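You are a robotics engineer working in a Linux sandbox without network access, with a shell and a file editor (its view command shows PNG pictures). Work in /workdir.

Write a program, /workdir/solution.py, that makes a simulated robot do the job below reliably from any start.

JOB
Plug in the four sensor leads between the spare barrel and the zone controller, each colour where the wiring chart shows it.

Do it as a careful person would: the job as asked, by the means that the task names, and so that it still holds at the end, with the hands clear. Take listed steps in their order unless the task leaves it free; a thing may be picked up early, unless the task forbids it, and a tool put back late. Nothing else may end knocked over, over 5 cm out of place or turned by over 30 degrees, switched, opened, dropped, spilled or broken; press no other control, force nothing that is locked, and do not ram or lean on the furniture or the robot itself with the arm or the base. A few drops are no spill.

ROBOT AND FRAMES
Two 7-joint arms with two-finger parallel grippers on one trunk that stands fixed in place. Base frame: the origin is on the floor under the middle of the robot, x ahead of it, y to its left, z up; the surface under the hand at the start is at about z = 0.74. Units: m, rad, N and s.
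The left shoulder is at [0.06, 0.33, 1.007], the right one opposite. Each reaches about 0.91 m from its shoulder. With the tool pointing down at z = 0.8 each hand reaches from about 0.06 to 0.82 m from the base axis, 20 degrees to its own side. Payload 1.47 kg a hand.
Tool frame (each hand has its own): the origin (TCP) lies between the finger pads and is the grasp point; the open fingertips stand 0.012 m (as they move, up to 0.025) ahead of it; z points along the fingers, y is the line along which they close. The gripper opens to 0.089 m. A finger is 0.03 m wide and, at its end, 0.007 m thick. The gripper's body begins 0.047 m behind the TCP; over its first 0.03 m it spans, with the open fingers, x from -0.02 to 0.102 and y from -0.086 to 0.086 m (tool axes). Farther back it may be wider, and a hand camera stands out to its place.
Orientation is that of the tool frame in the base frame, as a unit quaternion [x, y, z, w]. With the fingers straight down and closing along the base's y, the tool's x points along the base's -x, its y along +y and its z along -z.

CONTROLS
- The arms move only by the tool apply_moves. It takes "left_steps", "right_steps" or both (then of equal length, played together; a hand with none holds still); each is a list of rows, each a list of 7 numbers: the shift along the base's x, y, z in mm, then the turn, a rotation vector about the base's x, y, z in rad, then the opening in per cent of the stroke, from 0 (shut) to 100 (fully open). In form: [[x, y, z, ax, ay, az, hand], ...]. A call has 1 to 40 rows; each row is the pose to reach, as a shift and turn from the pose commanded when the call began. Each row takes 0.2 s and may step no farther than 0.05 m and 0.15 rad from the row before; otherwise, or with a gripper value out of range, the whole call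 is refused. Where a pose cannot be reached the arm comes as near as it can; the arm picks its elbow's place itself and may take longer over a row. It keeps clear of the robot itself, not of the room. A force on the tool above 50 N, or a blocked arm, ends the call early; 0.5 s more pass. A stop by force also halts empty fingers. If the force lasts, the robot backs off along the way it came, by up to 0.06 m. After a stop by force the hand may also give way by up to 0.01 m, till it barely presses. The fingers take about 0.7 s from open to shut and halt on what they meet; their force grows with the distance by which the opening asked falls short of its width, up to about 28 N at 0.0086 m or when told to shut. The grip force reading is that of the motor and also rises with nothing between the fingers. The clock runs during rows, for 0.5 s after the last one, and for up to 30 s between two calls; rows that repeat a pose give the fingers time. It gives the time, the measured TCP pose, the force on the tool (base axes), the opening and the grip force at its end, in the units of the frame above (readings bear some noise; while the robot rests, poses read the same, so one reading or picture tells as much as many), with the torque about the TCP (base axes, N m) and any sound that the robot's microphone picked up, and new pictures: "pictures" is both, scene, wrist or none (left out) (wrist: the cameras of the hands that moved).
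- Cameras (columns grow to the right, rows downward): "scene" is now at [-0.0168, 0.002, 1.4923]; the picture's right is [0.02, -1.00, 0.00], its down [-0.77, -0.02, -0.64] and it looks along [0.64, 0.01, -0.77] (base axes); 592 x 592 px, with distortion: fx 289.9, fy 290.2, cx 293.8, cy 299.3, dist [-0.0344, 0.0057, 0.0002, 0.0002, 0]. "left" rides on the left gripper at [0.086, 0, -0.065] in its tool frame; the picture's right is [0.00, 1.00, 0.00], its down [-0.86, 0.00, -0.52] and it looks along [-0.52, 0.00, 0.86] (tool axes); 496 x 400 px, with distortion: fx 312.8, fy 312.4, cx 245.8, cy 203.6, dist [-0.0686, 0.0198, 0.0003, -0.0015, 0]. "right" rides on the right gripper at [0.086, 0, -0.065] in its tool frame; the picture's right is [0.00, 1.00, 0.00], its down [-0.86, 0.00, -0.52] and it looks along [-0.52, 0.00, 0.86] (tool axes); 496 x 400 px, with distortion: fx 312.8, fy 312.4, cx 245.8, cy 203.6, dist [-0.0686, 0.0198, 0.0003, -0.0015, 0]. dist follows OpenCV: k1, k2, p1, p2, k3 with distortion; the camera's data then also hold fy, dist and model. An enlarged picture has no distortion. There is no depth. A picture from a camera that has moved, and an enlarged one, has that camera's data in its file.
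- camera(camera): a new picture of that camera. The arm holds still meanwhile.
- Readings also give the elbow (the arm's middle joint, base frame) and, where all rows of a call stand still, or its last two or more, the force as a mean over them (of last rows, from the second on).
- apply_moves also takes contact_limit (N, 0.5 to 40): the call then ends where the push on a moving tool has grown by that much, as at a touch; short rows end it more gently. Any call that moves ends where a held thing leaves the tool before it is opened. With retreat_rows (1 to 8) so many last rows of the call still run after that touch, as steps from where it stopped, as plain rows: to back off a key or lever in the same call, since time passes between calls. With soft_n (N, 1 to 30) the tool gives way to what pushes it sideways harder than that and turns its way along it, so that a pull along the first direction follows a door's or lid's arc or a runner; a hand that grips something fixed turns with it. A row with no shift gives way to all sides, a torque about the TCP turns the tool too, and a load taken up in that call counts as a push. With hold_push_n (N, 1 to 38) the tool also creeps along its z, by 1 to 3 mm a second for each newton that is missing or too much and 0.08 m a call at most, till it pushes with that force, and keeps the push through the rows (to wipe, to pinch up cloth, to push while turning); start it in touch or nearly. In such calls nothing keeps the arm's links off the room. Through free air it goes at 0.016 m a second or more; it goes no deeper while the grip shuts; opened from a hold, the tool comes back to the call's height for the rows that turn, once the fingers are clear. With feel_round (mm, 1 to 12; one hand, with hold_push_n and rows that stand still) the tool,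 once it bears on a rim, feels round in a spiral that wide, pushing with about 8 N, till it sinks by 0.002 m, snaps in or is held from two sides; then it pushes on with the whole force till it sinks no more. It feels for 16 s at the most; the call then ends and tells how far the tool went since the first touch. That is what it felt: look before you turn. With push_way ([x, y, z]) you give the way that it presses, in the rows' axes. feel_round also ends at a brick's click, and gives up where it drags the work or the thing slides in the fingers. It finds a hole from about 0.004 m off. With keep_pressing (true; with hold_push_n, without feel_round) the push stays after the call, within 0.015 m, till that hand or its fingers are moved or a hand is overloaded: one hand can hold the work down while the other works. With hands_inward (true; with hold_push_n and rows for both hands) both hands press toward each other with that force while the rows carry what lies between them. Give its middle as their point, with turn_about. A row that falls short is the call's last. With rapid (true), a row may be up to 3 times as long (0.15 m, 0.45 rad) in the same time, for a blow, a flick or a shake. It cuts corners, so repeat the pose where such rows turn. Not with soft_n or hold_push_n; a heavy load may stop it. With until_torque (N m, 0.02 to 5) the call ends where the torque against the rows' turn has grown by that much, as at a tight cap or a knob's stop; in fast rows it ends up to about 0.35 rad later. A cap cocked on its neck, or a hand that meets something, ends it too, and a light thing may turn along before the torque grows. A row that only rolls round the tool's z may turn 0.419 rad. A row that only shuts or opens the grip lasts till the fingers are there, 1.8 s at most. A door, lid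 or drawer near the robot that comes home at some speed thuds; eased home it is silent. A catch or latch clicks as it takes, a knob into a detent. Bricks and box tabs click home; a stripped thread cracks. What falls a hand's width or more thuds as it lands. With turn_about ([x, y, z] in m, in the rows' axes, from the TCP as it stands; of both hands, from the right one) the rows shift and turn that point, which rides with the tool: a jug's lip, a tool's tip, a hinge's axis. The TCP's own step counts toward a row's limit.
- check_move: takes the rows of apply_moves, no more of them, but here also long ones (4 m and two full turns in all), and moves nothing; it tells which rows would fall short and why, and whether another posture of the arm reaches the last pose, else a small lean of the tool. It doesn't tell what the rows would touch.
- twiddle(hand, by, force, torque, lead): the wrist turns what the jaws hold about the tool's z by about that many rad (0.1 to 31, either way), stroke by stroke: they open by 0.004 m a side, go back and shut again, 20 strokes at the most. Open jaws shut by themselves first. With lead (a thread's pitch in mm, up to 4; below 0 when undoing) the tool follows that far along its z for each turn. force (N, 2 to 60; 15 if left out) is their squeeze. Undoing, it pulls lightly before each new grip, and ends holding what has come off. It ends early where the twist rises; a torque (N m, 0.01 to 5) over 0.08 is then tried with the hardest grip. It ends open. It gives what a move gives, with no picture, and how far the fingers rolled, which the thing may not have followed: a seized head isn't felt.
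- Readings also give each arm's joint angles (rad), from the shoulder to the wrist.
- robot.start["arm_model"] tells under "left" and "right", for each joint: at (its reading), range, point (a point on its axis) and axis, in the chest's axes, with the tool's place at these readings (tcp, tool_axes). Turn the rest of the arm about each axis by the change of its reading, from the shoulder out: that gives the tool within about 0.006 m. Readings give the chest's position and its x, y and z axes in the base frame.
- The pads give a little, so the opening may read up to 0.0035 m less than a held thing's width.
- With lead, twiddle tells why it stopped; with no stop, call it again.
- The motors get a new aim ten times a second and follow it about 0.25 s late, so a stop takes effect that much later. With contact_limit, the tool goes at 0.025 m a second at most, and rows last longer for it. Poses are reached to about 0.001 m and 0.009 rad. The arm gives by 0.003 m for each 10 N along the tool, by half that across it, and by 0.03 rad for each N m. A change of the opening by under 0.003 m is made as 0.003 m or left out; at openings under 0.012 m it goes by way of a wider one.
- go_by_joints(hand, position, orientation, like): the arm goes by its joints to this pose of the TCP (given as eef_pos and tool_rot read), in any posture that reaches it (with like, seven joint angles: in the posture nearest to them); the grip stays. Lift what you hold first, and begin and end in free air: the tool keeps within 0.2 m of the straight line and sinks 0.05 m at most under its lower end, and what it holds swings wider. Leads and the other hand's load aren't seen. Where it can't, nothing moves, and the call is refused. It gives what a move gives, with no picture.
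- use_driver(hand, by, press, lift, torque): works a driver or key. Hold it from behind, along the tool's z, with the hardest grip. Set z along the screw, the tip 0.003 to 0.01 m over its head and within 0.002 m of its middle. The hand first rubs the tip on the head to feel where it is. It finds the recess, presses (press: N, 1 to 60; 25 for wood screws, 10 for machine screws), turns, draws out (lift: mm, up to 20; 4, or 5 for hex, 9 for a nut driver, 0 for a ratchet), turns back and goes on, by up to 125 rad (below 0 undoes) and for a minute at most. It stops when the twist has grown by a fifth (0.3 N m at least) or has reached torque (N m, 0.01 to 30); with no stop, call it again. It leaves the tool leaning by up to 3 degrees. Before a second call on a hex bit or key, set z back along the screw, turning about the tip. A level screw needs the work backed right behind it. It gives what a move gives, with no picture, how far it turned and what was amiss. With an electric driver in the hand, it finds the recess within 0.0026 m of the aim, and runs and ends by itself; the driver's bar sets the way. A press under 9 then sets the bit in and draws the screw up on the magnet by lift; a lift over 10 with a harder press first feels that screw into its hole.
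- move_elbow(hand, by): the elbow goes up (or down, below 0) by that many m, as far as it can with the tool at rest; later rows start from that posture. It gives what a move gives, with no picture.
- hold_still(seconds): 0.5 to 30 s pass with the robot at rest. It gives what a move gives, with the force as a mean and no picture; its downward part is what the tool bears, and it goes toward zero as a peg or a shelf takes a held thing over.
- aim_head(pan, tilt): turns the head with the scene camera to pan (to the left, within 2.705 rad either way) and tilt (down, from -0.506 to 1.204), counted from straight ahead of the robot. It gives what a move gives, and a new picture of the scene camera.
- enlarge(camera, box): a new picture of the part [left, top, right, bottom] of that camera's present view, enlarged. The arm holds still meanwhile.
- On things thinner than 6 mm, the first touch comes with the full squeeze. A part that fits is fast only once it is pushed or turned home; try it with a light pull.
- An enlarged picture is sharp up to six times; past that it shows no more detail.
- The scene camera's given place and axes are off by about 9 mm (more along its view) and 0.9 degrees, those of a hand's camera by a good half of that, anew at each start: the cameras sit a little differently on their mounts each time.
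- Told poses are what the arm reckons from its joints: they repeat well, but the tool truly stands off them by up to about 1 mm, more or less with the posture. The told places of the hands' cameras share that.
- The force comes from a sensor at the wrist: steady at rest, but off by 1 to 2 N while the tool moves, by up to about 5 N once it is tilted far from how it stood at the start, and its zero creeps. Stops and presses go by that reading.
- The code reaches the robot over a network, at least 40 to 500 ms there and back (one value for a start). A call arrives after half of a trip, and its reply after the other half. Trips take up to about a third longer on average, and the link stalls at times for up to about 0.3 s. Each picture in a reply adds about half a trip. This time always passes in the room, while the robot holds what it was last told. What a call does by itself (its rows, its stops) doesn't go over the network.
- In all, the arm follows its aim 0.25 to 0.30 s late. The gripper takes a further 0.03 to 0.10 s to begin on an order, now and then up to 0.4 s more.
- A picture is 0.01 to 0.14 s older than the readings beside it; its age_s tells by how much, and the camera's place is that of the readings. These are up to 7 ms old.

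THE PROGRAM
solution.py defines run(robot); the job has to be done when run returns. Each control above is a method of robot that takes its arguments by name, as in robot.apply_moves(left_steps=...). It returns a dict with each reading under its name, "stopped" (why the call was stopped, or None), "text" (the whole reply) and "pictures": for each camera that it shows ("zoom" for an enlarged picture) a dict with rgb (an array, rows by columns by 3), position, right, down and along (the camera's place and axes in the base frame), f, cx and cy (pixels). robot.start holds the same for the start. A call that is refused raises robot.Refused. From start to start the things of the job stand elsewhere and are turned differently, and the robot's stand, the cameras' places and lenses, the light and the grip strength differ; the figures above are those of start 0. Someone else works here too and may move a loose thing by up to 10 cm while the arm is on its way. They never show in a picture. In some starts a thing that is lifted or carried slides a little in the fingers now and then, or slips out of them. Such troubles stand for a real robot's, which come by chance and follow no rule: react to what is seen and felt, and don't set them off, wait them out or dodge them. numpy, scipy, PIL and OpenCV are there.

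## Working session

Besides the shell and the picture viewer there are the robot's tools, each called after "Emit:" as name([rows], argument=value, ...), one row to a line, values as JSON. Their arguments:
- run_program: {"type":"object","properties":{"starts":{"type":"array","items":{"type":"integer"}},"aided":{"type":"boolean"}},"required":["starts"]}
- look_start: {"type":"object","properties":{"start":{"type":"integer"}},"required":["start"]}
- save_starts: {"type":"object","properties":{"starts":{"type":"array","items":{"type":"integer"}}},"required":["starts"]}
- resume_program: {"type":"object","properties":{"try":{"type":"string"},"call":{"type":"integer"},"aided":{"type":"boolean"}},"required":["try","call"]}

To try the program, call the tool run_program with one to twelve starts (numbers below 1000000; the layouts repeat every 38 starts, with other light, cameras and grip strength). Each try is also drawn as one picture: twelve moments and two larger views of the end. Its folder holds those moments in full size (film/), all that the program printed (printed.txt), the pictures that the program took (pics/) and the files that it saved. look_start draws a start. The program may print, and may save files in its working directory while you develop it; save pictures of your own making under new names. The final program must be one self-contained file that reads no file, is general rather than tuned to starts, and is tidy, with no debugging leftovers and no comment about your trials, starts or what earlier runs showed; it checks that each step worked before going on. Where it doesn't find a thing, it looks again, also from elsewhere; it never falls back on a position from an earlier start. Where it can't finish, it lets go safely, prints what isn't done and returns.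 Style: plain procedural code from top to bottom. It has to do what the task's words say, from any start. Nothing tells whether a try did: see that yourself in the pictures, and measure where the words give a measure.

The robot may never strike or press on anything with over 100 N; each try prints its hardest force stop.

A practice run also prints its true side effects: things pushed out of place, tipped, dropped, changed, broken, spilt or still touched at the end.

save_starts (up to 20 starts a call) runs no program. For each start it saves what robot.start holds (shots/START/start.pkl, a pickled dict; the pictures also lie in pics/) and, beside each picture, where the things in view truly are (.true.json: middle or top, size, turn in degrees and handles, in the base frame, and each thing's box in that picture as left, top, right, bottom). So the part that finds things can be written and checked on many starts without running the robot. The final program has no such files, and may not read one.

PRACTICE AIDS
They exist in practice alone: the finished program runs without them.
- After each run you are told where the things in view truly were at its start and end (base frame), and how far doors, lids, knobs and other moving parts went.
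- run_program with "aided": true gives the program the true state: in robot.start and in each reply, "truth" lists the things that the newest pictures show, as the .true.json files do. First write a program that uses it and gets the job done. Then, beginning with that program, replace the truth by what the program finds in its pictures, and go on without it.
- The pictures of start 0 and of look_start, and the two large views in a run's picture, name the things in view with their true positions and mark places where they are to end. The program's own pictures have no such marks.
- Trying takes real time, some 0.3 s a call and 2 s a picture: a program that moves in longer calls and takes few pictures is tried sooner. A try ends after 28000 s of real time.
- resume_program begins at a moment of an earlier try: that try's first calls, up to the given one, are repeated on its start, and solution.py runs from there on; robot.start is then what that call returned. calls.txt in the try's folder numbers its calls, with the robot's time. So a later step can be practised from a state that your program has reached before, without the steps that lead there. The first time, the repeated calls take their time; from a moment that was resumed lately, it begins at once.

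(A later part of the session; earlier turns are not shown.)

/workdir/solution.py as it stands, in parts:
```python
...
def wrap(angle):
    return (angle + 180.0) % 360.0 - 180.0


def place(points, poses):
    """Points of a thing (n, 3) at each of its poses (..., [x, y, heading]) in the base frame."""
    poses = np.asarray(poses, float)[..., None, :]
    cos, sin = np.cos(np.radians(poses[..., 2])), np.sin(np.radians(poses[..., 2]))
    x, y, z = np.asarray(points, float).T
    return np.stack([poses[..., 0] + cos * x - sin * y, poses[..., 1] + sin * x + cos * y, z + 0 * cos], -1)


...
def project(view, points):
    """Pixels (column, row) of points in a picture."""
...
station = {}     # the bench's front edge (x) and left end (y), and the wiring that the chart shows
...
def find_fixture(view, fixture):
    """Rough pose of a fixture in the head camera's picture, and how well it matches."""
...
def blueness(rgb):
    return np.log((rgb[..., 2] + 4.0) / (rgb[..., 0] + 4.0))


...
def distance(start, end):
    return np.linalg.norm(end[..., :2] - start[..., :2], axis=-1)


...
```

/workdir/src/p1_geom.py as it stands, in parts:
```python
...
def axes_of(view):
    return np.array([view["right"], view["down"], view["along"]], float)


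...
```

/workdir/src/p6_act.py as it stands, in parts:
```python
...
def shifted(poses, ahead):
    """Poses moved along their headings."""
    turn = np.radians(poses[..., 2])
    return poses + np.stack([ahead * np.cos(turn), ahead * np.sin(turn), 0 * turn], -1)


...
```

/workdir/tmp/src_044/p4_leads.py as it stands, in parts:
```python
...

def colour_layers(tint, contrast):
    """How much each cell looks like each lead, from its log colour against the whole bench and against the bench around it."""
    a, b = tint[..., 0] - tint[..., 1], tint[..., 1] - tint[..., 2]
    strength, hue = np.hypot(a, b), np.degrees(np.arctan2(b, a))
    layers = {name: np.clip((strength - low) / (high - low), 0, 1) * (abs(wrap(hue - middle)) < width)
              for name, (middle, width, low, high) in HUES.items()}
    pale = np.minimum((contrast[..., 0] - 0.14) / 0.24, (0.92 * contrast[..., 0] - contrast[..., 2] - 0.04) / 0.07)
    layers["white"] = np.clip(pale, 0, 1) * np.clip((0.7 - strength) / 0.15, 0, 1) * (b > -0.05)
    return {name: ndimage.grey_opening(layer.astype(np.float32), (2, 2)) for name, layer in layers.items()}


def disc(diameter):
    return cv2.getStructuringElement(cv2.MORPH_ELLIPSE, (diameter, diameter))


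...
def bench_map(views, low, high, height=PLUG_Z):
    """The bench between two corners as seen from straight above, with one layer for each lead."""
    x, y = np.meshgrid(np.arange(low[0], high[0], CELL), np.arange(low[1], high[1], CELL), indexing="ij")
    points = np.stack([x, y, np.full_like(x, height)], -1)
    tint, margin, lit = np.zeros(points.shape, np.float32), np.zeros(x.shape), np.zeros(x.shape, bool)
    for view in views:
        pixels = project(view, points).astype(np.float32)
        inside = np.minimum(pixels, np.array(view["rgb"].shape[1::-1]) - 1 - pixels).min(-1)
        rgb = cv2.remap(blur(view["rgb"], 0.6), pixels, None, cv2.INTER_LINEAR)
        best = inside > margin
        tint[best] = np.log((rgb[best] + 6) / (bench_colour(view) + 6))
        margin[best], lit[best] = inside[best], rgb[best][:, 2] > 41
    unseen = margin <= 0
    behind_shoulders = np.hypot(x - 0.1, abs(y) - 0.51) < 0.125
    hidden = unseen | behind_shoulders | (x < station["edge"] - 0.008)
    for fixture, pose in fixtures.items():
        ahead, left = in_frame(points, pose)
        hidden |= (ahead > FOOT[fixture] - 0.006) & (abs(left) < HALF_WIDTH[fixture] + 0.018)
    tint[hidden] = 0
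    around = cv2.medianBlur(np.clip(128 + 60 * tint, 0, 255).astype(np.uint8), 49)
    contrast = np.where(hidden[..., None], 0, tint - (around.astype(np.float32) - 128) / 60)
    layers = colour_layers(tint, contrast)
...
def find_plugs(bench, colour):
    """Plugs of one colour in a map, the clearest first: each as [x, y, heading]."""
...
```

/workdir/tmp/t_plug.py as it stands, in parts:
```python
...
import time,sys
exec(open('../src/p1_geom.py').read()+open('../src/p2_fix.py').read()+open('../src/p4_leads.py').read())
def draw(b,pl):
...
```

```bash
cd /workdir; cp -r src tmp/src_045; cp solution.py tmp/solution_045.py; cd src; python3 - <<'E'
s=open('p4_leads.py').read()
def sub(a,b):
    global s
    assert s.count(a)==1,a
    s=s.replace(a,b)
sub('''def colour_layers(tint, contrast):
    """How much each cell looks like each lead, from its log colour against the whole bench and against the bench around it."""
''','''def colour_layers(tint, contrast, glare):
    """How much each cell looks like each lead, from its log colour against the whole bench and against the bench around it.
    Glare bleaches yellow almost to white."""
''')
sub('''* (b > -0.05)
''','''* (b > -0.05)
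    bleached = glare & (b > 0.23) & (cv2.dilate(layers["yellow"], disc(21)) > 0.7)
    layers["yellow"][bleached], layers["white"][bleached] = 1, 0
''')
sub('''    tint, margin, lit = np.zeros(points.shape, np.float32), np.zeros(x.shape), np.zeros(x.shape, bool)
''','''    tint, margin = np.zeros(points.shape, np.float32), np.zeros(x.shape)
    lit, glare = np.zeros((2, *x.shape), bool)
''')
sub('''        margin[best], lit[best] = inside[best], rgb[best][:, 2] > 41
''','''        margin[best], lit[best] = inside[best], rgb[best][:, 2] > 41
        glare[best] = rgb[best][:, 1] > 0.9 * view["rgb"][..., 1].max()
''')
sub('colour_layers(tint, contrast)\n','colour_layers(tint, contrast, glare)\n')
open('p4_leads.py','w').write(s)
E
cat p?_*.py > ../tmp/cand.py; cd ..; cat > tmp/t_sun4.py <<'E'
import sys, json, glob, pickle, numpy as np, cv2
from PIL import Image
from multiprocessing import Pool
sys.path.insert(0,'/workdir/tmp')
import solution_045 as A, cand as B
cv2.setNumThreads(1)
def load(f):
    v=json.load(open(f[:-4]+'.json')); v={k:(np.array(x) if isinstance(x,list) else x) for k,x in v.items()}
    v['rgb']=np.array(Image.open(f).convert('RGB')); return v
for S in (A,B): S.station.update(edge=-1,end=2)
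def one(f):
    v=load(f)
    if f.endswith('zoom.png'):
        if int(f.split('/')[-1].split('_')[0])<21 : return []
        c=v['position']+v['along']*(A.PLUG_Z-v['position'][2])/v['along'][2]; w=np.array([.17,.25])
        if c[0]>0.75: return []
    else:
        if abs(v['position'][2]-0.908)>0.015 or v['along'][2]>-0.75: return []
        c=v['position']+v['along']*(A.PLUG_Z-v['position'][2])/v['along'][2]; w=0.09
    a,b=[S.bench_map([v],c[:2]-w,c[:2]+w) for S in (A,B)]; out=[(f,None)]
    for col in A.PALE:
        pa,pb=A.find_plugs(a,col),B.find_plugs(b,col)
        for tag,p,q in (('lost',pa,pb),('new',pb,pa)):
            for x in p:
                dd=A.distance(x,q) if len(q) else np.array([9.])
                if dd.min()>0.005: out.append((f,col,tag,x))
                elif tag=='new' and (dd.min()>0.0011 or abs(A.wrap(q[dd.argmin(),2]-x[2]))>4): out.append((f,col,'moved %.1f %.0f'%(1000*dd.min(),A.wrap(q[dd.argmin(),2]-x[2])),x))
    return out
if __name__=='__main__':
    fs=[f for f in sorted(glob.glob('runs/*/pics/*.png')) if f.endswith(('left.png','right.png','zoom.png'))]
    with Pool(2) as P: res=sum(P.map(one,fs,chunksize=8),[])
    print(len(fs),'files',sum(r[1] is None for r in res),'checked'); res=[r for r in res if r[1]]
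    ims=[]
    for i,(f,col,tag,x) in enumerate(res):
        print(i,f,col,tag,x.round(3)); v=load(f)
        X,Y=np.meshgrid(np.arange(-.04,.04,.0005),np.arange(-.04,.04,.0005),indexing='ij')
        im=cv2.remap(v['rgb'],A.project(v,np.stack([x[0]+X,x[1]+Y,0*X+A.PLUG_Z],-1)).astype(np.float32),None,cv2.INTER_LINEAR)
        o=A.place(np.array([[.013,.0065,0],[.02,0,0],[.013,-.0065,0],[-.013,-.0065,0],[-.013,.0065,0]]),[0,0,x[2]])
        cv2.polylines(im,[np.int32(o[:,1::-1]*2000+80)],True,(255,0,255)); cv2.putText(im,f'{i} {col[0]} {tag}',(2,12),0,.42,(0,0,0),1); ims.append(im)
    ims=ims[:64]
    while len(ims)%8: ims.append(0*ims[0])
    Image.fromarray(np.vstack([np.hstack(ims[i:i+8]) for i in range(0,len(ims),8)])).save('tmp/v_sun4.png')
E
time python3 tmp/t_sun4.py
```

```text
980 files 859 checked
0 runs/044_start2417/pics/014_right.png yellow moved 1.1 -3 [ 0.312 -0.222 88.   ]
1 runs/044_start24680/pics/113_right.png yellow moved 4.0 30 [  0.323  -0.165 122.   ]
2 runs/044_start5120/pics/021_zoom.png yellow moved 1.6 3 [ 4.2e-01 -5.5e-02  9.9e+01]
3 runs/044_start5120/pics/021_zoom.png yellow moved 1.5 2 [ 3.75e-01 -6.30e-02  9.90e+01]
4 runs/044_start5120/pics/103_zoom.png yellow moved 1.5 2 [ 4.19e-01 -5.50e-02  9.80e+01]
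5 runs/044_start5120/pics/103_zoom.png yellow moved 1.5 2 [ 3.75e-01 -6.30e-02  9.90e+01]
6 runs/044_start5120/pics/116_zoom.png yellow moved 1.5 2 [ 4.2e-01 -5.5e-02  9.8e+01]
7 runs/044_start5120/pics/155_zoom.png yellow moved 1.5 0 [ 4.2e-01 -5.5e-02  1.0e+02]
8 runs/044_start5120/pics/253_zoom.png yellow moved 1.5 0 [ 4.2e-01 -5.5e-02  1.0e+02]
9 runs/044_start5120/pics/288_zoom.png yellow moved 1.6 2 [ 4.19e-01 -5.50e-02  1.00e+02]
10 runs/044_start5120/pics/288_zoom.png yellow moved 1.1 3 [ 3.74e-01 -6.30e-02  9.80e+01]
11 runs/044_start5120/pics/356_zoom.png yellow moved 1.5 0 [ 4.19e-01 -5.50e-02  1.00e+02]
12 runs/045_start12572/pics/014_right.png yellow moved 1.6 4 [ 4.18e-01 -6.30e-02  9.60e+01]
13 runs/045_start12572/pics/021_zoom.png yellow moved 1.5 3 [ 4.59e-01 -4.50e-02  9.50e+01]
14 runs/045_start12572/pics/021_zoom.png yellow moved 2.0 5 [ 4.16e-01 -5.10e-02  9.50e+01]
15 runs/045_start12572/pics/043_zoom.png yellow moved 1.5 3 [ 4.59e-01 -4.50e-02  9.50e+01]
16 runs/045_start12572/pics/043_zoom.png yellow moved 1.5 4 [ 4.16e-01 -5.10e-02  9.50e+01]
17 runs/045_start12572/pics/051_zoom.png yellow moved 1.5 4 [ 4.59e-01 -4.50e-02  9.50e+01]
18 runs/045_start12572/pics/051_zoom.png yellow moved 1.5 4 [ 4.16e-01 -5.10e-02  9.50e+01]
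19 runs/045_start12572/pics/056_right.png yellow new [ 4.65e-01 -4.20e-02  9.70e+01]
20 runs/045_start12572/pics/056_right.png yellow new [ 4.23e-01 -4.90e-02  9.80e+01]
21 runs/045_start12572/pics/056_right.png white lost [ 4.25e-01 -5.10e-02  9.30e+01]
22 runs/045_start12572/pics/124_zoom.png yellow moved 1.5 3 [ 4.59e-01 -4.50e-02  9.50e+01]
23 runs/045_start12572/pics/124_zoom.png yellow moved 2.0 5 [ 4.16e-01 -5.10e-02  9.50e+01]
24 runs/045_start12572/pics/193_zoom.png yellow moved 1.5 3 [ 4.59e-01 -4.50e-02  9.50e+01]
25 runs/045_start12572/pics/193_zoom.png yellow moved 1.5 4 [ 4.16e-01 -5.10e-02  9.50e+01]
26 runs/045_start12572/pics/197_left.png yellow new [ 4.28e-01 -5.70e-02  9.50e+01]
27 runs/045_start12572/pics/209_right.png yellow new [ 4.28e-01 -5.90e-02  1.05e+02]
28 runs/045_start12572/pics/223_zoom.png yellow moved 1.6 3 [ 4.58e-01 -4.00e-02  1.06e+02]
29 runs/045_start12572/pics/223_zoom.png yellow moved 1.8 4 [ 4.16e-01 -5.00e-02  1.16e+02]
30 runs/045_start12572/pics/229_right.png yellow new [ 4.74e-01 -4.60e-02  1.07e+02]
31 runs/045_start12572/pics/229_right.png yellow new [ 4.34e-01 -5.70e-02  1.16e+02]
32 runs/045_start12572/pics/233_zoom.png yellow moved 1.4 2 [ 4.58e-01 -3.90e-02  1.07e+02]
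33 runs/045_start12572/pics/233_zoom.png yellow moved 1.8 4 [ 4.16e-01 -5.00e-02  1.16e+02]
34 runs/045_start12572/pics/250_zoom.png yellow moved 1.4 1 [ 4.58e-01 -3.90e-02  1.08e+02]
35 runs/045_start12572/pics/250_zoom.png yellow moved 1.8 4 [ 4.16e-01 -5.00e-02  1.16e+02]
36 runs/045_start12572/pics/277_zoom.png yellow moved 1.5 3 [ 0.374 -0.112 93.   ]
37 runs/045_start12572/pics/293_right.png yellow new [  0.386  -0.117 105.   ]
38 runs/045_start12572/pics/306_zoom.png yellow moved 1.5 3 [ 3.69e-01 -1.06e-01  1.11e+02]
39 runs/045_start12572/pics/311_right.png yellow new [  0.388  -0.113 109.   ]
40 runs/045_start12572/pics/316_zoom.png yellow moved 1.6 3 [ 3.69e-01 -1.06e-01  1.11e+02]
41 runs/045_start12572/pics/335_zoom.png yellow moved 1.5 0 [ 3.77e-01 -3.10e-02  7.20e+01]
42 runs/045_start12572/pics/335_zoom.png yellow moved 2.0 5 [4.58e-01 5.30e-02 8.20e+01]
43 runs/045_start12572/pics/336_zoom.png yellow moved 2.0 3 [4.57e-01 5.40e-02 8.40e+01]
44 runs/045_start12572/pics/341_zoom.png yellow moved 2.0 2 [ 3.77e-01 -2.90e-02  7.40e+01]
45 runs/045_start12572/pics/341_zoom.png yellow moved 2.0 6 [4.58e-01 5.40e-02 8.10e+01]
46 runs/045_start12572/pics/342_zoom.png yellow moved 1.6 3 [4.57e-01 5.40e-02 8.50e+01]
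47 runs/045_start12572/pics/360_zoom.png yellow moved 2.0 6 [4.58e-01 5.40e-02 8.10e+01]
48 runs/045_start12572/pics/361_zoom.png yellow moved 1.6 3 [4.57e-01 5.40e-02 8.50e+01]
49 runs/045_start12572/pics/367_zoom.png yellow moved 1.5 1 [ 3.76e-01 -2.80e-02  7.40e+01]
50 runs/045_start12572/pics/367_zoom.png yellow moved 2.0 6 [4.58e-01 5.40e-02 8.10e+01]
51 runs/045_start12572/pics/368_zoom.png yellow moved 1.6 3 [4.57e-01 5.40e-02 8.50e+01]
52 runs/045_start12572/pics/371_left.png yellow new [ 3.88e-01 -3.70e-02  8.10e+01]
53 runs/045_start12572/pics/374_zoom.png yellow moved 2.0 2 [ 3.77e-01 -2.80e-02  7.30e+01]
54 runs/045_start12572/pics/374_zoom.png yellow moved 2.0 5 [4.58e-01 5.40e-02 8.20e+01]
55 runs/045_start12572/pics/375_zoom.png yellow moved 1.6 3 [4.57e-01 5.40e-02 8.50e+01]
56 runs/045_start12572/pics/393_zoom.png yellow moved 2.0 2 [ 3.77e-01 -2.80e-02  7.30e+01]
57 runs/045_start12572/pics/393_zoom.png yellow moved 2.0 6 [4.58e-01 5.40e-02 8.10e+01]
58 runs/045_start12572/pics/394_zoom.png yellow moved 1.6 3 [4.57e-01 5.40e-02 8.50e+01]
59 runs/045_start12572/pics/400_zoom.png yellow moved 2.0 3 [ 3.77e-01 -2.80e-02  7.30e+01]
60 runs/045_start12572/pics/400_zoom.png yellow moved 2.0 5 [4.58e-01 5.40e-02 8.20e+01]
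61 runs/045_start12572/pics/401_zoom.png yellow moved 1.6 3 [4.57e-01 5.40e-02 8.50e+01]
62 runs/045_start12572/pics/417_zoom.png yellow moved 2.0 3 [ 3.77e-01 -2.80e-02  7.40e+01]
63 runs/045_start12572/pics/417_zoom.png yellow moved 2.1 6 [4.58e-01 5.30e-02 8.10e+01]
64 runs/045_start12572/pics/418_zoom.png yellow moved 1.6 2 [4.57e-01 5.40e-02 8.60e+01]
65 runs/045_start12572/pics/424_zoom.png yellow moved 1.5 2 [ 3.76e-01 -2.80e-02  7.50e+01]
66 runs/045_start12572/pics/424_zoom.png yellow moved 2.1 6 [4.58e-01 5.30e-02 8.10e+01]
67 runs/045_start12572/pics/425_zoom.png yellow moved 1.6 1 [4.57e-01 5.40e-02 8.70e+01]
68 runs/045_start12572/pics/440_left.png yellow new [ 3.92e-01 -3.80e-02  8.30e+01]
69 runs/045_start12572/pics/485_zoom.png yellow moved 2.0 0 [ 3.77e-01 -2.80e-02  7.70e+01]
70 runs/045_start12572/pics/485_zoom.png yellow moved 2.1 6 [4.58e-01 5.30e-02 8.10e+01]
71 runs/045_start12572/pics/486_zoom.png yellow moved 1.6 2 [4.57e-01 5.40e-02 8.60e+01]
real	1m29.893s
user	2m50.316s
sys	0m4.822s
```

View /workdir/tmp/v_sun4.png

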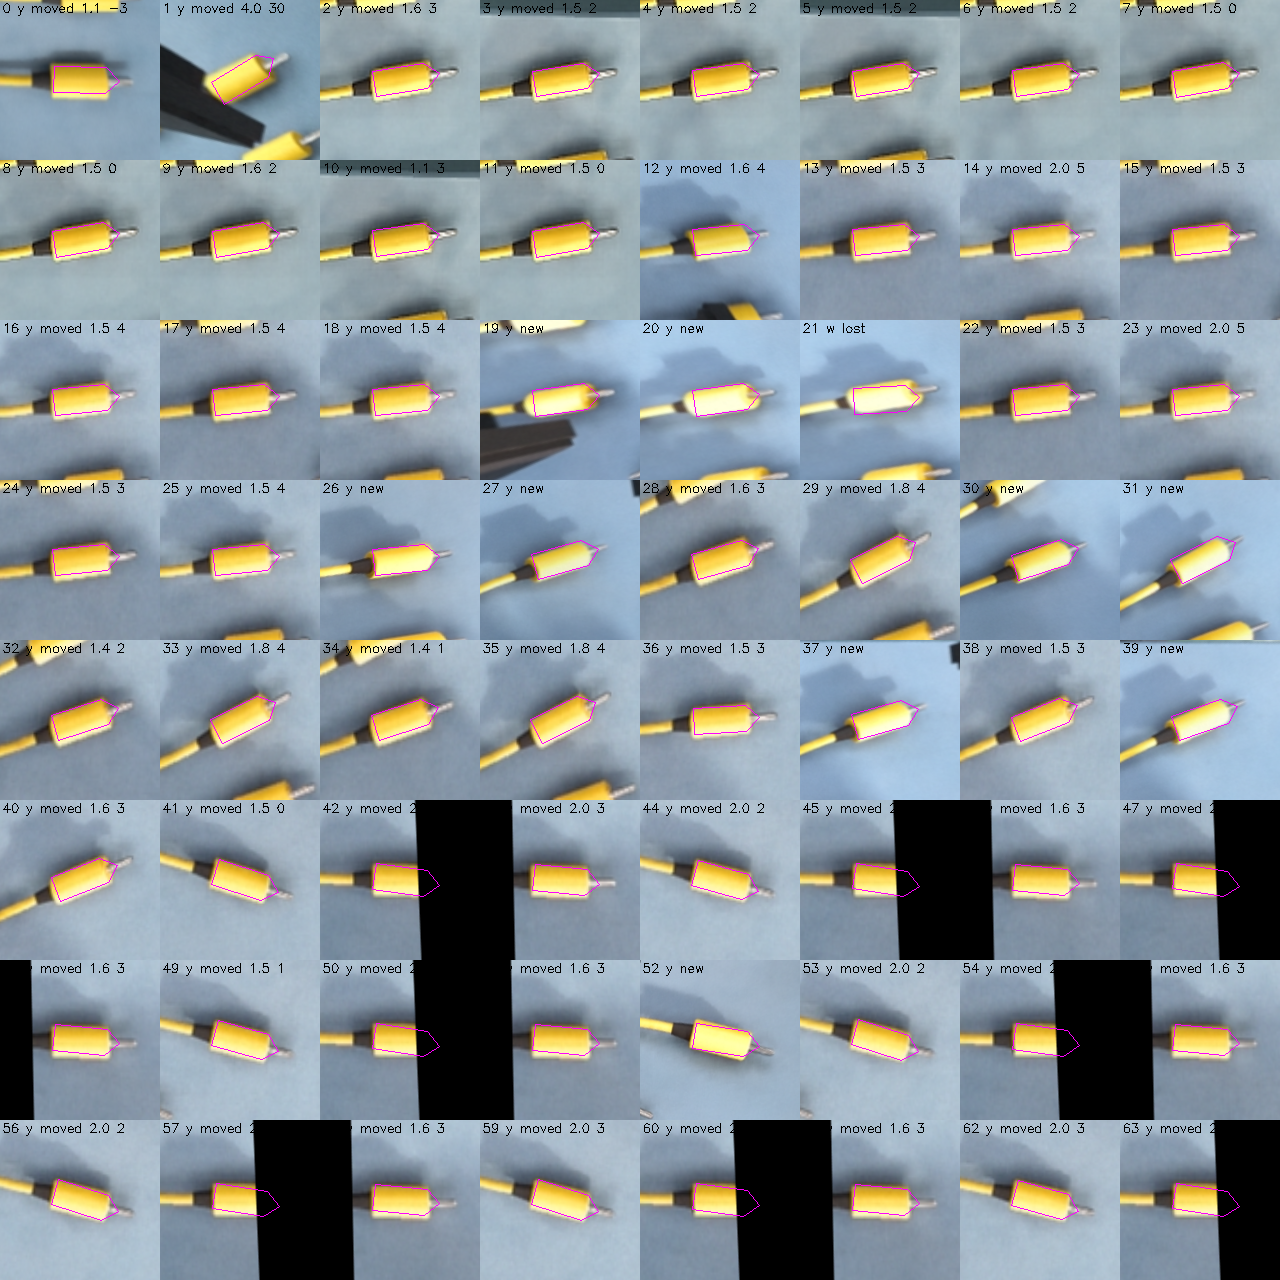

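```bash
cd /workdir; wc -l src/dev_*.py; diff <(cat tmp/src_044/p?_*.py) runs/043_start101/solution.py | head -120; ls -t src/dev_*
```

```text
   80 src/dev_a.py
   12 src/dev_b.py
   58 src/dev_c.py
   23 src/dev_d.py
   12 src/dev_e.py
    8 src/dev_f.py
   15 src/dev_s.py
  208 total
1,6c1
< """Plugs the four sensor leads in between the spare barrel and the zone controller, as the wiring chart shows.
< 
< The robot finds the sockets and reads the chart. Then, step by step, it maps the bench and does the best next thing:
< it takes a lead's plugs, one in each hand, and presses them in, or it first lays a lead so that its plugs can be taken.
< A plug counts as plugged in when it was heard to snap in, or held against a pull, and is seen in its socket.
< """
---
> """Plugs the four sensor leads in between the spare barrel and the zone controller."""
908c903
<     """Pushes the held plug home, feeling for the hole if need be. Tells whether it snapped in."""
---
>     """Pushes the held plug home, feeling for the hole if need be. Tells whether it went home; it is still held then."""
932,933c927
<     """Plugs in what the hands hold before the sockets; what doesn't go in is laid back on the bench.
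<     A plug that left the fingers as it snapped in doesn't count yet, so that it is pressed again."""
---
>     """Plugs in what the hands hold before the sockets; what doesn't go in is laid back on the bench."""
937,938c931
<             if holds(hand, "plug"):
<                 plugged.add((colour, hand))
---
>             plugged.add((colour, hand))
960c953
<     """Grips a plug that stands in its socket but isn't known to be home.
---
>     """Grips a plug that stands in its socket but wasn't heard to snap in.
1242a1236,1315
> import pickle, re
> MOST_STEPS=16
> LOG=open('log.txt','w')
> def log(*a): print(*a,file=LOG,flush=True)
> def extra(r):
>     out=[]
>     for l in r['text'].split('\n'):
>         if l.startswith(('left_','right_','time','chest','head','left joints','right joints','stops so far')): continue
>         out.append('STOP'+l[10:17] if 'changed by as much as was asked' in l else l[:200])
>     return out
> TRACE=[None]
> def ypr(r,h): return (Rotation.from_quat(r[h+'_tool_rot'])*tool_rotation(0,0).inv()).as_euler('ZYX',degrees=True)
> class Spy:
>     def __init__(s,r): s.r=r; s.start=r.start; s.Refused=r.Refused; s.n=0
>     def __getattr__(s,k):
>         def f(**a):
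>             try: r=getattr(s.r,k)(**a)
>             except s.r.Refused as e: log('  REFUSED',k,str(e)[:200]); EV.append('REFUSED'); raise
>             s.n+=1; NC[0]=s.n; NC[1]+=k=='enlarge'
>             if k=='go_by_joints': log('   ',s.n,'by joints',a['hand'],extra(r))
>             if k=='apply_moves':
>                 h='left' if 'left_steps' in a else 'right'; two='+r'+str(r['right_eef_pos'])+str(r['right_opening']) if len([x for x in a if 'steps' in x])>1 else ''; o=' '.join(f'{x[:4]}{v}' for x,v in a.items() if 'steps' not in x and x!='push_way')
>                 if TRACE[0]:
>                     t,w,rest,L=TRACE[0]; d=(np.array(r[h+'_eef_pos'])-t)*1000; F=np.array(r[h+'_contact_force'])-rest
>                     L.append((d[0],d[1],d[2],-F[0],'snap' in r['text'],F[1],F[2],*ypr(r,h),*r[h+'_ft_torque']))
>                     if r['stopped']: log('   ',s.n,extra(r))
>                 elif extra(r) or a[h+'_steps'][-1][6]==0 and not o: log('   ',s.n,h[0],o,r[h+'_eef_pos'],' '.join('%.0f'%v for v in ypr(r,h)),'o',r[h+'_opening'],two,*extra(r))
>             return r
>         return f
> SHOTS=[]; NC=[0,0]; EV=[]; PRESS=[]; MAPS=[]
> def shot(b,text,marks=(),lines=()):
>     im=np.ascontiguousarray(np.clip(np.exp(b['tint'])*[90,125,160],0,255).astype(np.uint8))
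>     for p,col in marks:
>         q=cells(b,place(patch((0,35),(0,)),p[:3])).astype(int); cv2.arrowedLine(im,tuple(map(int,q[0])),tuple(map(int,q[1])),col,3)
>     for p,q in lines: cv2.line(im,*[tuple(map(int,cells(b,x))) for x in (p,q)],(0,255,255),1)
>     im=np.ascontiguousarray(im[::-1,::-1][20:,40:-40]); cv2.putText(im,f'{len(SHOTS)} {text}',(5,im.shape[0]-6),0,.9,(255,255,255),2); SHOTS.append(im)
>     H,W=SHOTS[0].shape[:2]; M=np.zeros((H*((len(SHOTS)+3)//4),W*4,3),np.uint8)
>     for k,i in enumerate(SHOTS): M[k//4*H:k//4*H+H,k%4*W:k%4*W+W]=i[:H,:W]
>     cv2.imwrite('maps.png',cv2.resize(M,None,fx=.45,fy=.45,interpolation=cv2.INTER_AREA)[...,::-1])
> def f3(p): return None if p is None else '(%.3f %.3f %.0f)'%tuple(p[:3])
> def wspot(G):
>     if len(G)<2: return None
>     a,b=G; return waiting_spot(a,G[a],b,PARKED[b],above(G[b],'plug'))[1]
> _next=next_plan
> def next_plan(bench,standing):
>     pickle.dump(dict(fixtures=fixtures,station=station,head=head['error'],errors={h:arms[h]['error'] for h in SIDE},parked={h:arms[h].get('parked') for h in SIDE},plugged=plugged,standing=standing,setbacks=setbacks,landings=landings,tries={(getattr(a,"__name__",a),c):n for (a,c),n in tries.items() if a},call=NC[0],nz=NC[1]),open(f'state{len(SHOTS)}.pkl','wb'))
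>     P=c,a,A=_next(bench,standing); n=len(SHOTS)
>     if a is None: log(n,'call',NC[0],'END',sorted(standing-plugged)); shot(bench,'end'); return P
>     tag=A[0][0]+a.__name__[0].upper(); EV.append(tag)
>     if a.__name__=='connect':
>         log(n,'call',NC[0],tag,'%.2f'%c,*[h+f3(g) for h,g in A[1].items()],f3(W:=wspot(A[1]))); shot(bench,tag+' '+list(A[1])[0],[(g,(255,0,255)) for g in A[1].values()]+([] if W is None else [(W,(0,255,255))]))
>     elif a.__name__=='lay_anew':
>         log(n,'call',NC[0],tag,'%.2f'%c,A[1],f3(A[2]),*map(f3,A[4:])); shot(bench,tag+' '+A[1],[(A[2],(255,0,255)),(A[5],(0,255,255))],[A[4:]])
>     else: log(n,'call',NC[0],tag,'%.2f'%c,A[1],*map(f3,A[2:])); shot(bench,tag+' '+A[1],[(p,(255,128,0)) for p in A[2:]])
>     return P
> def spy_on(name,tag):
>     f=globals()[name]
>     def g(*a,**k):
>         r=f(*a,**k)
>         if r is None or r is False: log('  FAILED',name); EV.append(tag)
>         return r
>     globals()[name]=g
> _press=press
> def press(robot,hand,touch,way,rest):
>     L=[]; TRACE[0]=(touch,way,rest,L); n=NC[0]; r=_press(robot,hand,touch,way,rest); TRACE[0]=None
>     log('  press',n,hand[0],r,' '.join('%.0f/%.0f%s'%(x[0],x[3],'*'*x[4]) for x in L),'| yz',*['%.1f,%.1f'%x[1:3] for x in (L[0],L[len(L)//2],L[-1])])
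>     PRESS.append((n,hand,r,L)); pickle.dump(PRESS,open('press.pkl','wb'))
>     if not r: EV.append('x')
>     return r
> _edge=on_edge
> def on_edge(bench,colour,hand):
>     p=bench['points'][bench[colour]>.5]; p=p[distance(arms[hand]['pose'],p)>.12]; r=_edge(bench,colour,hand)
>     log('  on_edge',r,len(p),np.sum(p[:,0]<station['edge']+.012),'%.3f'%(p[:,0].min(initial=9)-station['edge']))
>     if r: EV.append('(EDGE)'); cv2.imwrite(f'edge{NC[0]}.png',np.uint8(np.clip(np.exp(bench['tint'])*[90,125,160],0,255)*(1-bench[colour][...,None]*[0,1,0]))[::-1,::-1,::-1])
>     return r
> spy_on('rehearse','(reh)'); spy_on('hover','(hover)'); spy_on('look_closely','(look)'); spy_on('take','(take)'); spy_on('plug_in','(plug)'); spy_on('carry_plugs','(carry)'); spy_on('lower','(low)')
> _run=run
> def run(robot):
>     robot=Spy(robot); _run(robot); log(fixtures,station)
>     print(len(plugged),' '.join(EV),latest['time'])
src/dev_f.py
src/dev_e.py
src/dev_s.py
src/dev_a.py
src/dev_d.py
src/dev_c.py
src/dev_b.py
```

```bash
cd /workdir; cat > tmp/t_371.py <<'E'
exec(open('tmp/t_sun.py').read().split('rows=[]')[0])
for n in ('281_left','371_left','440_left'):
    v=load(n); A=S.axes_of(v); T=np.array([[0,1,0],[-.86,0,-.52],[-.52,0,.86]]); R=A.T@T
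    tcp=v['position']-R@[.086,0,-.065]; print(n,'tcp',tcp.round(3),'z',R[:,2].round(2),'yaw',np.degrees(np.arctan2(-R[1,0],-R[0,0])).round())
    b=S.bench_map([v],tcp[:2]-.16,tcp[:2]+.16)
    for c in S.PALE: print('   ',c,S.shifted(S.find_plugs(b,c),-.012).round(3).tolist())
for ns in (('277_zoom','278_zoom'),('367_zoom','368_zoom')):
    b=S.bench_map([load(n) for n in ns],(.3,-.45),(.7,.5))
    for c in S.PALE: print(ns,c,S.shifted(S.find_plugs(b,c),-.012).round(3).tolist())
ims=[Image.open(d+n+'.png').convert('RGB') for n in ('368_zoom','367_zoom')]
sh=Image.new('RGB',(sum(i.width for i in ims),max(i.height for i in ims))); sh.paste(ims[0],(0,0)); sh.paste(ims[1],(ims[0].width,0)); sh.save('tmp/v367.png')
E
python3 tmp/t_371.py
```

```text
281_left tcp [ 0.509 -0.005  0.849] z [ 0.01  0.11 -1.  ] yaw 84.0
    yellow [[0.517, -0.009, 90.0]]
    white []
371_left tcp [0.464 0.016 0.849] z [ 0.  0. -1.] yaw 88.0
    yellow [[0.467, 0.035, 85.0]]
    white [[0.482, -0.046, 74.0]]
440_left tcp [ 0.491 -0.085  0.849] z [-0.03  0.11 -1.  ] yaw 108.0
    yellow [[0.471, 0.035, 96.0]]
    white [[0.502, -0.085, 101.0]]
('277_zoom', '278_zoom') yellow [[0.504, -0.003, 82.0], [0.373, -0.124, 96.0]]
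('277_zoom', '278_zoom') white [[0.532, -0.113, 78.0], [0.575, -0.118, 78.0]]
('367_zoom', '368_zoom') yellow [[0.455, 0.042, 90.0], [0.372, -0.04, 76.0]]
('367_zoom', '368_zoom') white [[0.399, -0.098, 62.0], [0.47, -0.039, 74.0]]
```

View /workdir/tmp/v367.png

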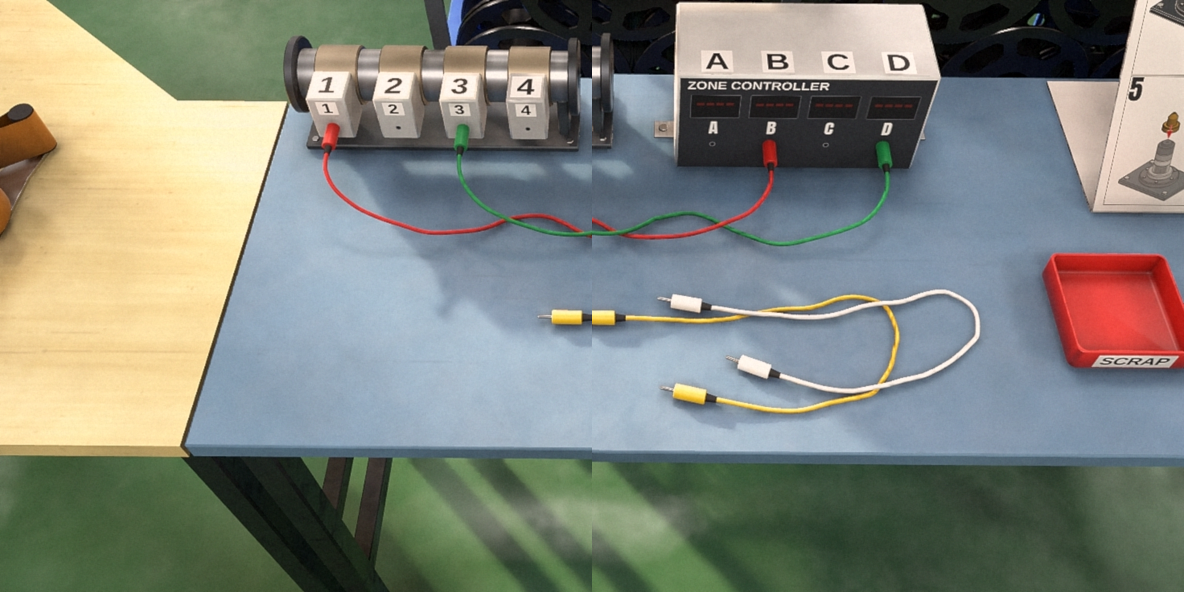

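Emit:
save_starts(starts=[3001,3002,3003,3004,3005,3006,3007,3008,3009,3010,3011,3012,3013,3014,3015,3016,3017,3018,3019,3020])

```text
shots/3001: start.pkl, pics/000_scene.true.json, pics/000_right.true.json, pics/000_left.true.json
shots/3002: start.pkl, pics/000_scene.true.json, pics/000_right.true.json, pics/000_left.true.json
shots/3003: start.pkl, pics/000_scene.true.json, pics/000_right.true.json, pics/000_left.true.json
shots/3004: start.pkl, pics/000_scene.true.json, pics/000_right.true.json, pics/000_left.true.json
shots/3005: start.pkl, pics/000_scene.true.json, pics/000_right.true.json, pics/000_left.true.json
shots/3006: start.pkl, pics/000_scene.true.json, pics/000_right.true.json, pics/000_left.true.json
shots/3007: start.pkl, pics/000_scene.true.json, pics/000_right.true.json, pics/000_left.true.json
shots/3008: start.pkl, pics/000_scene.true.json, pics/000_right.true.json, pics/000_left.true.json
shots/3009: start.pkl, pics/000_scene.true.json, pics/000_right.true.json, pics/000_left.true.json
shots/3010: start.pkl, pics/000_scene.true.json, pics/000_right.true.json, pics/000_left.true.json
shots/3011: start.pkl, pics/000_scene.true.json, pics/000_right.true.json, pics/000_left.true.json
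shots/3012: start.pkl, pics/000_scene.true.json, pics/000_right.true.json, pics/000_left.true.json
shots/3013: start.pkl, pics/000_scene.true.json, pics/000_right.true.json, pics/000_left.true.json
shots/3014: start.pkl, pics/000_scene.true.json, pics/000_right.true.json, pics/000_left.true.json
shots/3015: start.pkl, pics/000_scene.true.json, pics/000_right.true.json, pics/000_left.true.json
shots/3016: start.pkl, pics/000_scene.true.json, pics/000_right.true.json, pics/000_left.true.json
shots/3017: start.pkl, pics/000_scene.true.json, pics/000_right.true.json, pics/000_left.true.json
shots/3018: start.pkl, pics/000_scene.true.json, pics/000_right.true.json, pics/000_left.true.json
shots/3019: start.pkl, pics/000_scene.true.json, pics/000_right.true.json, pics/000_left.true.json
shots/3020: start.pkl, pics/000_scene.true.json, pics/000_right.true.json, pics/000_left.true.json
```

Emit:
save_starts(starts=[3021,3022,3023,3024,3025,3026,3027,3028,3029,3030,3031,3032,3033,3034,3035,3036,3037,3038,3039,3040])

```text
shots/3021: start.pkl, pics/000_scene.true.json, pics/000_right.true.json, pics/000_left.true.json
shots/3022: start.pkl, pics/000_scene.true.json, pics/000_right.true.json, pics/000_left.true.json
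shots/3023: start.pkl, pics/000_scene.true.json, pics/000_right.true.json, pics/000_left.true.json
shots/3024: start.pkl, pics/000_scene.true.json, pics/000_right.true.json, pics/000_left.true.json
shots/3025: start.pkl, pics/000_scene.true.json, pics/000_right.true.json, pics/000_left.true.json
shots/3026: start.pkl, pics/000_scene.true.json, pics/000_right.true.json, pics/000_left.true.json
shots/3027: start.pkl, pics/000_scene.true.json, pics/000_right.true.json, pics/000_left.true.json
shots/3028: start.pkl, pics/000_scene.true.json, pics/000_right.true.json, pics/000_left.true.json
shots/3029: start.pkl, pics/000_scene.true.json, pics/000_right.true.json, pics/000_left.true.json
shots/3030: start.pkl, pics/000_scene.true.json, pics/000_right.true.json, pics/000_left.true.json
shots/3031: start.pkl, pics/000_scene.true.json, pics/000_right.true.json, pics/000_left.true.json
shots/3032: start.pkl, pics/000_scene.true.json, pics/000_right.true.json, pics/000_left.true.json
shots/3033: start.pkl, pics/000_scene.true.json, pics/000_right.true.json, pics/000_left.true.json
shots/3034: start.pkl, pics/000_scene.true.json, pics/000_right.true.json, pics/000_left.true.json
shots/3035: start.pkl, pics/000_scene.true.json, pics/000_right.true.json, pics/000_left.true.json
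shots/3036: start.pkl, pics/000_scene.true.json, pics/000_right.true.json, pics/000_left.true.json
shots/3037: start.pkl, pics/000_scene.true.json, pics/000_right.true.json, pics/000_left.true.json
shots/3038: start.pkl, pics/000_scene.true.json, pics/000_right.true.json, pics/000_left.true.json
shots/3039: start.pkl, pics/000_scene.true.json, pics/000_right.true.json, pics/000_left.true.json
shots/3040: start.pkl, pics/000_scene.true.json, pics/000_right.true.json, pics/000_left.true.json
```

Emit:
save_starts(starts=[3041,3042,3043,3044,3045,3046,3047,3048,3049,3050,3051,3052,3053,3054,3055,3056,3057,3058,3059,3060])

```text
shots/3041: start.pkl, pics/000_scene.true.json, pics/000_right.true.json, pics/000_left.true.json
shots/3042: start.pkl, pics/000_scene.true.json, pics/000_right.true.json, pics/000_left.true.json
shots/3043: start.pkl, pics/000_scene.true.json, pics/000_right.true.json, pics/000_left.true.json
shots/3044: start.pkl, pics/000_scene.true.json, pics/000_right.true.json, pics/000_left.true.json
shots/3045: start.pkl, pics/000_scene.true.json, pics/000_right.true.json, pics/000_left.true.json
shots/3046: start.pkl, pics/000_scene.true.json, pics/000_right.true.json, pics/000_left.true.json
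shots/3047: start.pkl, pics/000_scene.true.json, pics/000_right.true.json, pics/000_left.true.json
shots/3048: start.pkl, pics/000_scene.true.json, pics/000_right.true.json, pics/000_left.true.json
shots/3049: start.pkl, pics/000_scene.true.json, pics/000_right.true.json, pics/000_left.true.json
shots/3050: start.pkl, pics/000_scene.true.json, pics/000_right.true.json, pics/000_left.true.json
shots/3051: start.pkl, pics/000_scene.true.json, pics/000_right.true.json, pics/000_left.true.json
shots/3052: start.pkl, pics/000_scene.true.json, pics/000_right.true.json, pics/000_left.true.json
shots/3053: start.pkl, pics/000_scene.true.json, pics/000_right.true.json, pics/000_left.true.json
shots/3054: start.pkl, pics/000_scene.true.json, pics/000_right.true.json, pics/000_left.true.json
shots/3055: start.pkl, pics/000_scene.true.json, pics/000_right.true.json, pics/000_left.true.json
shots/3056: start.pkl, pics/000_scene.true.json, pics/000_right.true.json, pics/000_left.true.json
shots/3057: start.pkl, pics/000_scene.true.json, pics/000_right.true.json, pics/000_left.true.json
shots/3058: start.pkl, pics/000_scene.true.json, pics/000_right.true.json, pics/000_left.true.json
shots/3059: start.pkl, pics/000_scene.true.json, pics/000_right.true.json, pics/000_left.true.json
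shots/3060: start.pkl, pics/000_scene.true.json, pics/000_right.true.json, pics/000_left.true.json
```

Emit:
save_starts(starts=[3061,3062,3063,3064,3065,3066,3067,3068,3069,3070,3071,3072,3073,3074,3075,3076,3077,3078,3079,3080])

```text
shots/3061: start.pkl, pics/000_scene.true.json, pics/000_right.true.json, pics/000_left.true.json
shots/3062: start.pkl, pics/000_scene.true.json, pics/000_right.true.json, pics/000_left.true.json
shots/3063: start.pkl, pics/000_scene.true.json, pics/000_right.true.json, pics/000_left.true.json
shots/3064: start.pkl, pics/000_scene.true.json, pics/000_right.true.json, pics/000_left.true.json
shots/3065: start.pkl, pics/000_scene.true.json, pics/000_right.true.json, pics/000_left.true.json
shots/3066: start.pkl, pics/000_scene.true.json, pics/000_right.true.json, pics/000_left.true.json
shots/3067: start.pkl, pics/000_scene.true.json, pics/000_right.true.json, pics/000_left.true.json
shots/3068: start.pkl, pics/000_scene.true.json, pics/000_right.true.json, pics/000_left.true.json
shots/3069: start.pkl, pics/000_scene.true.json, pics/000_right.true.json, pics/000_left.true.json
shots/3070: start.pkl, pics/000_scene.true.json, pics/000_right.true.json, pics/000_left.true.json
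shots/3071: start.pkl, pics/000_scene.true.json, pics/000_right.true.json, pics/000_left.true.json
shots/3072: start.pkl, pics/000_scene.true.json, pics/000_right.true.json, pics/000_left.true.json
shots/3073: start.pkl, pics/000_scene.true.json, pics/000_right.true.json, pics/000_left.true.json
shots/3074: start.pkl, pics/000_scene.true.json, pics/000_right.true.json, pics/000_left.true.json
shots/3075: start.pkl, pics/000_scene.true.json, pics/000_right.true.json, pics/000_left.true.json
shots/3076: start.pkl, pics/000_scene.true.json, pics/000_right.true.json, pics/000_left.true.json
shots/3077: start.pkl, pics/000_scene.true.json, pics/000_right.true.json, pics/000_left.true.json
shots/3078: start.pkl, pics/000_scene.true.json, pics/000_right.true.json, pics/000_left.true.json
shots/3079: start.pkl, pics/000_scene.true.json, pics/000_right.true.json, pics/000_left.true.json
shots/3080: start.pkl, pics/000_scene.true.json, pics/000_right.true.json, pics/000_left.true.json
```

```bash
cd /workdir; sha1sum solution.py tmp/solution_045.py tmp/cand.py; cat > tmp/t_light.py <<'E'
import sys, json, glob, pickle, numpy as np, cv2
from PIL import Image
sys.path.insert(0,'/workdir/tmp')
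import cand as S
def load(f):
    v=json.load(open(f[:-4]+'.json')); v={k:(np.array(x) if isinstance(x,list) else x) for k,x in v.items()}
    v['rgb']=np.array(Image.open(f).convert('RGB')); return v
rows=[]
for s in range(3001,3081):
    v=load(f'shots/{s}/pics/000_scene.png'); c,m=S.find_fixture(v,'controller'); b,m2=S.find_fixture(v,'barrel')
    if m<m2 and m<.6: c=b-[0,.342,0]
    x,y=np.meshgrid(np.arange(c[0]+.02,c[0]-.33,-.003),np.arange(c[1]+.54,c[1]-.24,-.003),indexing='ij')
    im=cv2.remap(v['rgb'],S.project(v,np.stack([x,y,0*x+S.PLUG_Z],-1)).astype(np.float32),None,cv2.INTER_CUBIC)
    part=cv2.medianBlur(im,9)[35:105].reshape(-1,3).astype(float); part=part[S.blueness(part)>np.median(S.blueness(part))-.25]
    lo,md,hi=np.percentile(part[:,1],[3,50,97]); med=np.median(part,0)
    rows.append((s,lo,md,hi,hi/lo,np.log(med[2]/med[0]),np.log(med[1]**2/med[0]/med[2]),im))
pickle.dump(rows,open('tmp/light.pkl','wb'))
pick=[]
for name,key,n in (('contrast',lambda r:-r[4],8),('bright',lambda r:-r[3],5),('dark',lambda r:r[2],3),('warm',lambda r:r[5],2),('cold',lambda r:-r[5],2)):
    top=sorted(rows,key=key)[:n]; print(name,[(r[0],r[0]%38,*[round(float(x),2) for x in r[1:6]]) for r in top]); pick+=[(name,r) for r in top]
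ims=[]
for name,r in pick:
    im=np.ascontiguousarray(r[7][:116,:259]); cv2.putText(im,f'{r[0]} {name}',(3,110),0,.5,(255,0,255),1); ims.append(im)
Image.fromarray(np.vstack([np.hstack(ims[i:i+5]) for i in range(0,20,5)])).save('tmp/v_light.png')
E
time python3 tmp/t_light.py
```

```text
8587cb11ad7bbeea0ab15be2158b6663be141a47  solution.py
8587cb11ad7bbeea0ab15be2158b6663be141a47  tmp/solution_045.py
97b07bc2b783c2644d00cf97f604e947bf3ff9c7  tmp/cand.py
contrast [(3042, 2, 30.0, 92.0, 151.62, 5.05, 0.23), (3013, 11, 93.0, 124.0, 145.0, 1.56, 0.35), (3048, 8, 106.0, 134.0, 160.0, 1.51, 0.17), (3003, 1, 114.0, 140.0, 170.0, 1.49, 0.25), (3057, 17, 118.0, 157.0, 174.0, 1.47, 0.37), (3026, 24, 114.0, 148.0, 168.0, 1.47, 0.2), (3030, 28, 125.0, 148.0, 184.0, 1.47, 0.29), (3051, 11, 83.0, 104.0, 120.0, 1.45, 0.38)]
bright [(3012, 10, 160.0, 210.0, 221.0, 1.38, 0.42), (3030, 28, 125.0, 148.0, 184.0, 1.47, 0.29), (3040, 0, 126.0, 156.0, 182.0, 1.44, 0.25), (3058, 18, 140.0, 169.0, 181.0, 1.29, 0.23), (3021, 19, 143.0, 169.0, 180.0, 1.26, 0.42)]
dark [(3042, 2, 30.0, 92.0, 151.62, 5.05, 0.23), (3051, 11, 83.0, 104.0, 120.0, 1.45, 0.38), (3039, 37, 92.0, 111.0, 125.0, 1.36, 0.26)]
warm [(3048, 8, 106.0, 134.0, 160.0, 1.51, 0.17), (3056, 16, 119.0, 145.0, 153.0, 1.29, 0.2)]
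cold [(3079, 1, 114.0, 135.0, 144.0, 1.26, 0.52), (3005, 3, 113.0, 138.0, 144.0, 1.27, 0.45)]
real	1m59.113s
user	1m29.619s
sys	0m29.417s
```

View /workdir/tmp/v_light.png

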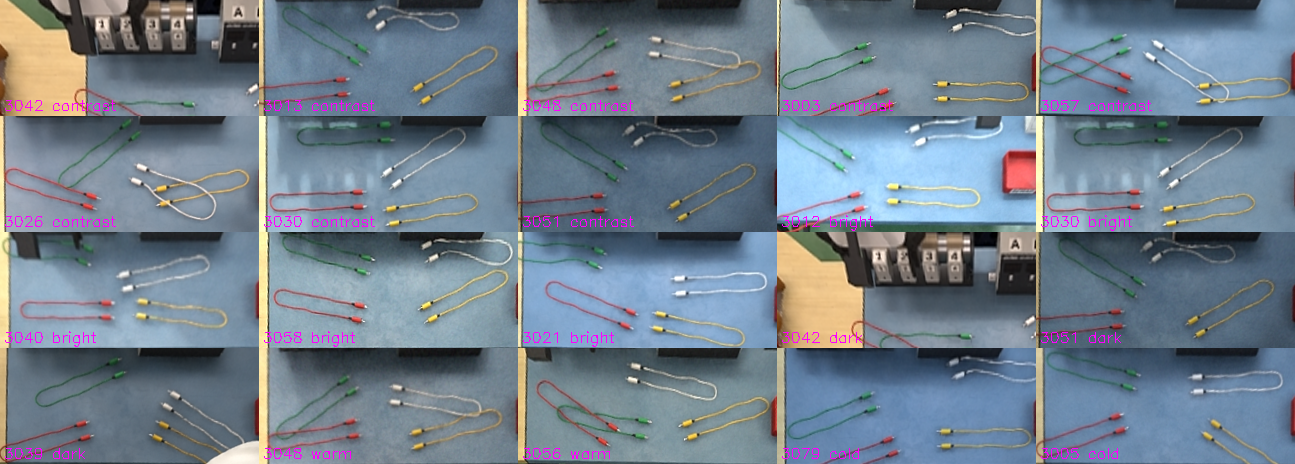

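```bash
cd /workdir/src; tail -3 dev_a.py; sed -i 's/^MOST_STEPS=16$//' dev_a.py; cat p?_*.py dev_a.py > ../solution.py; python3 -c "import ast;ast.parse(open('../solution.py').read());print('ok')"; df -h /workdir | tail -1
```

```text
def run(robot):
    robot=Spy(robot); _run(robot); log(fixtures,station)
    print(len(plugged),' '.join(EV),latest['time'])
ok
/dev/vda        252G  2.9G   79G   4% /
```

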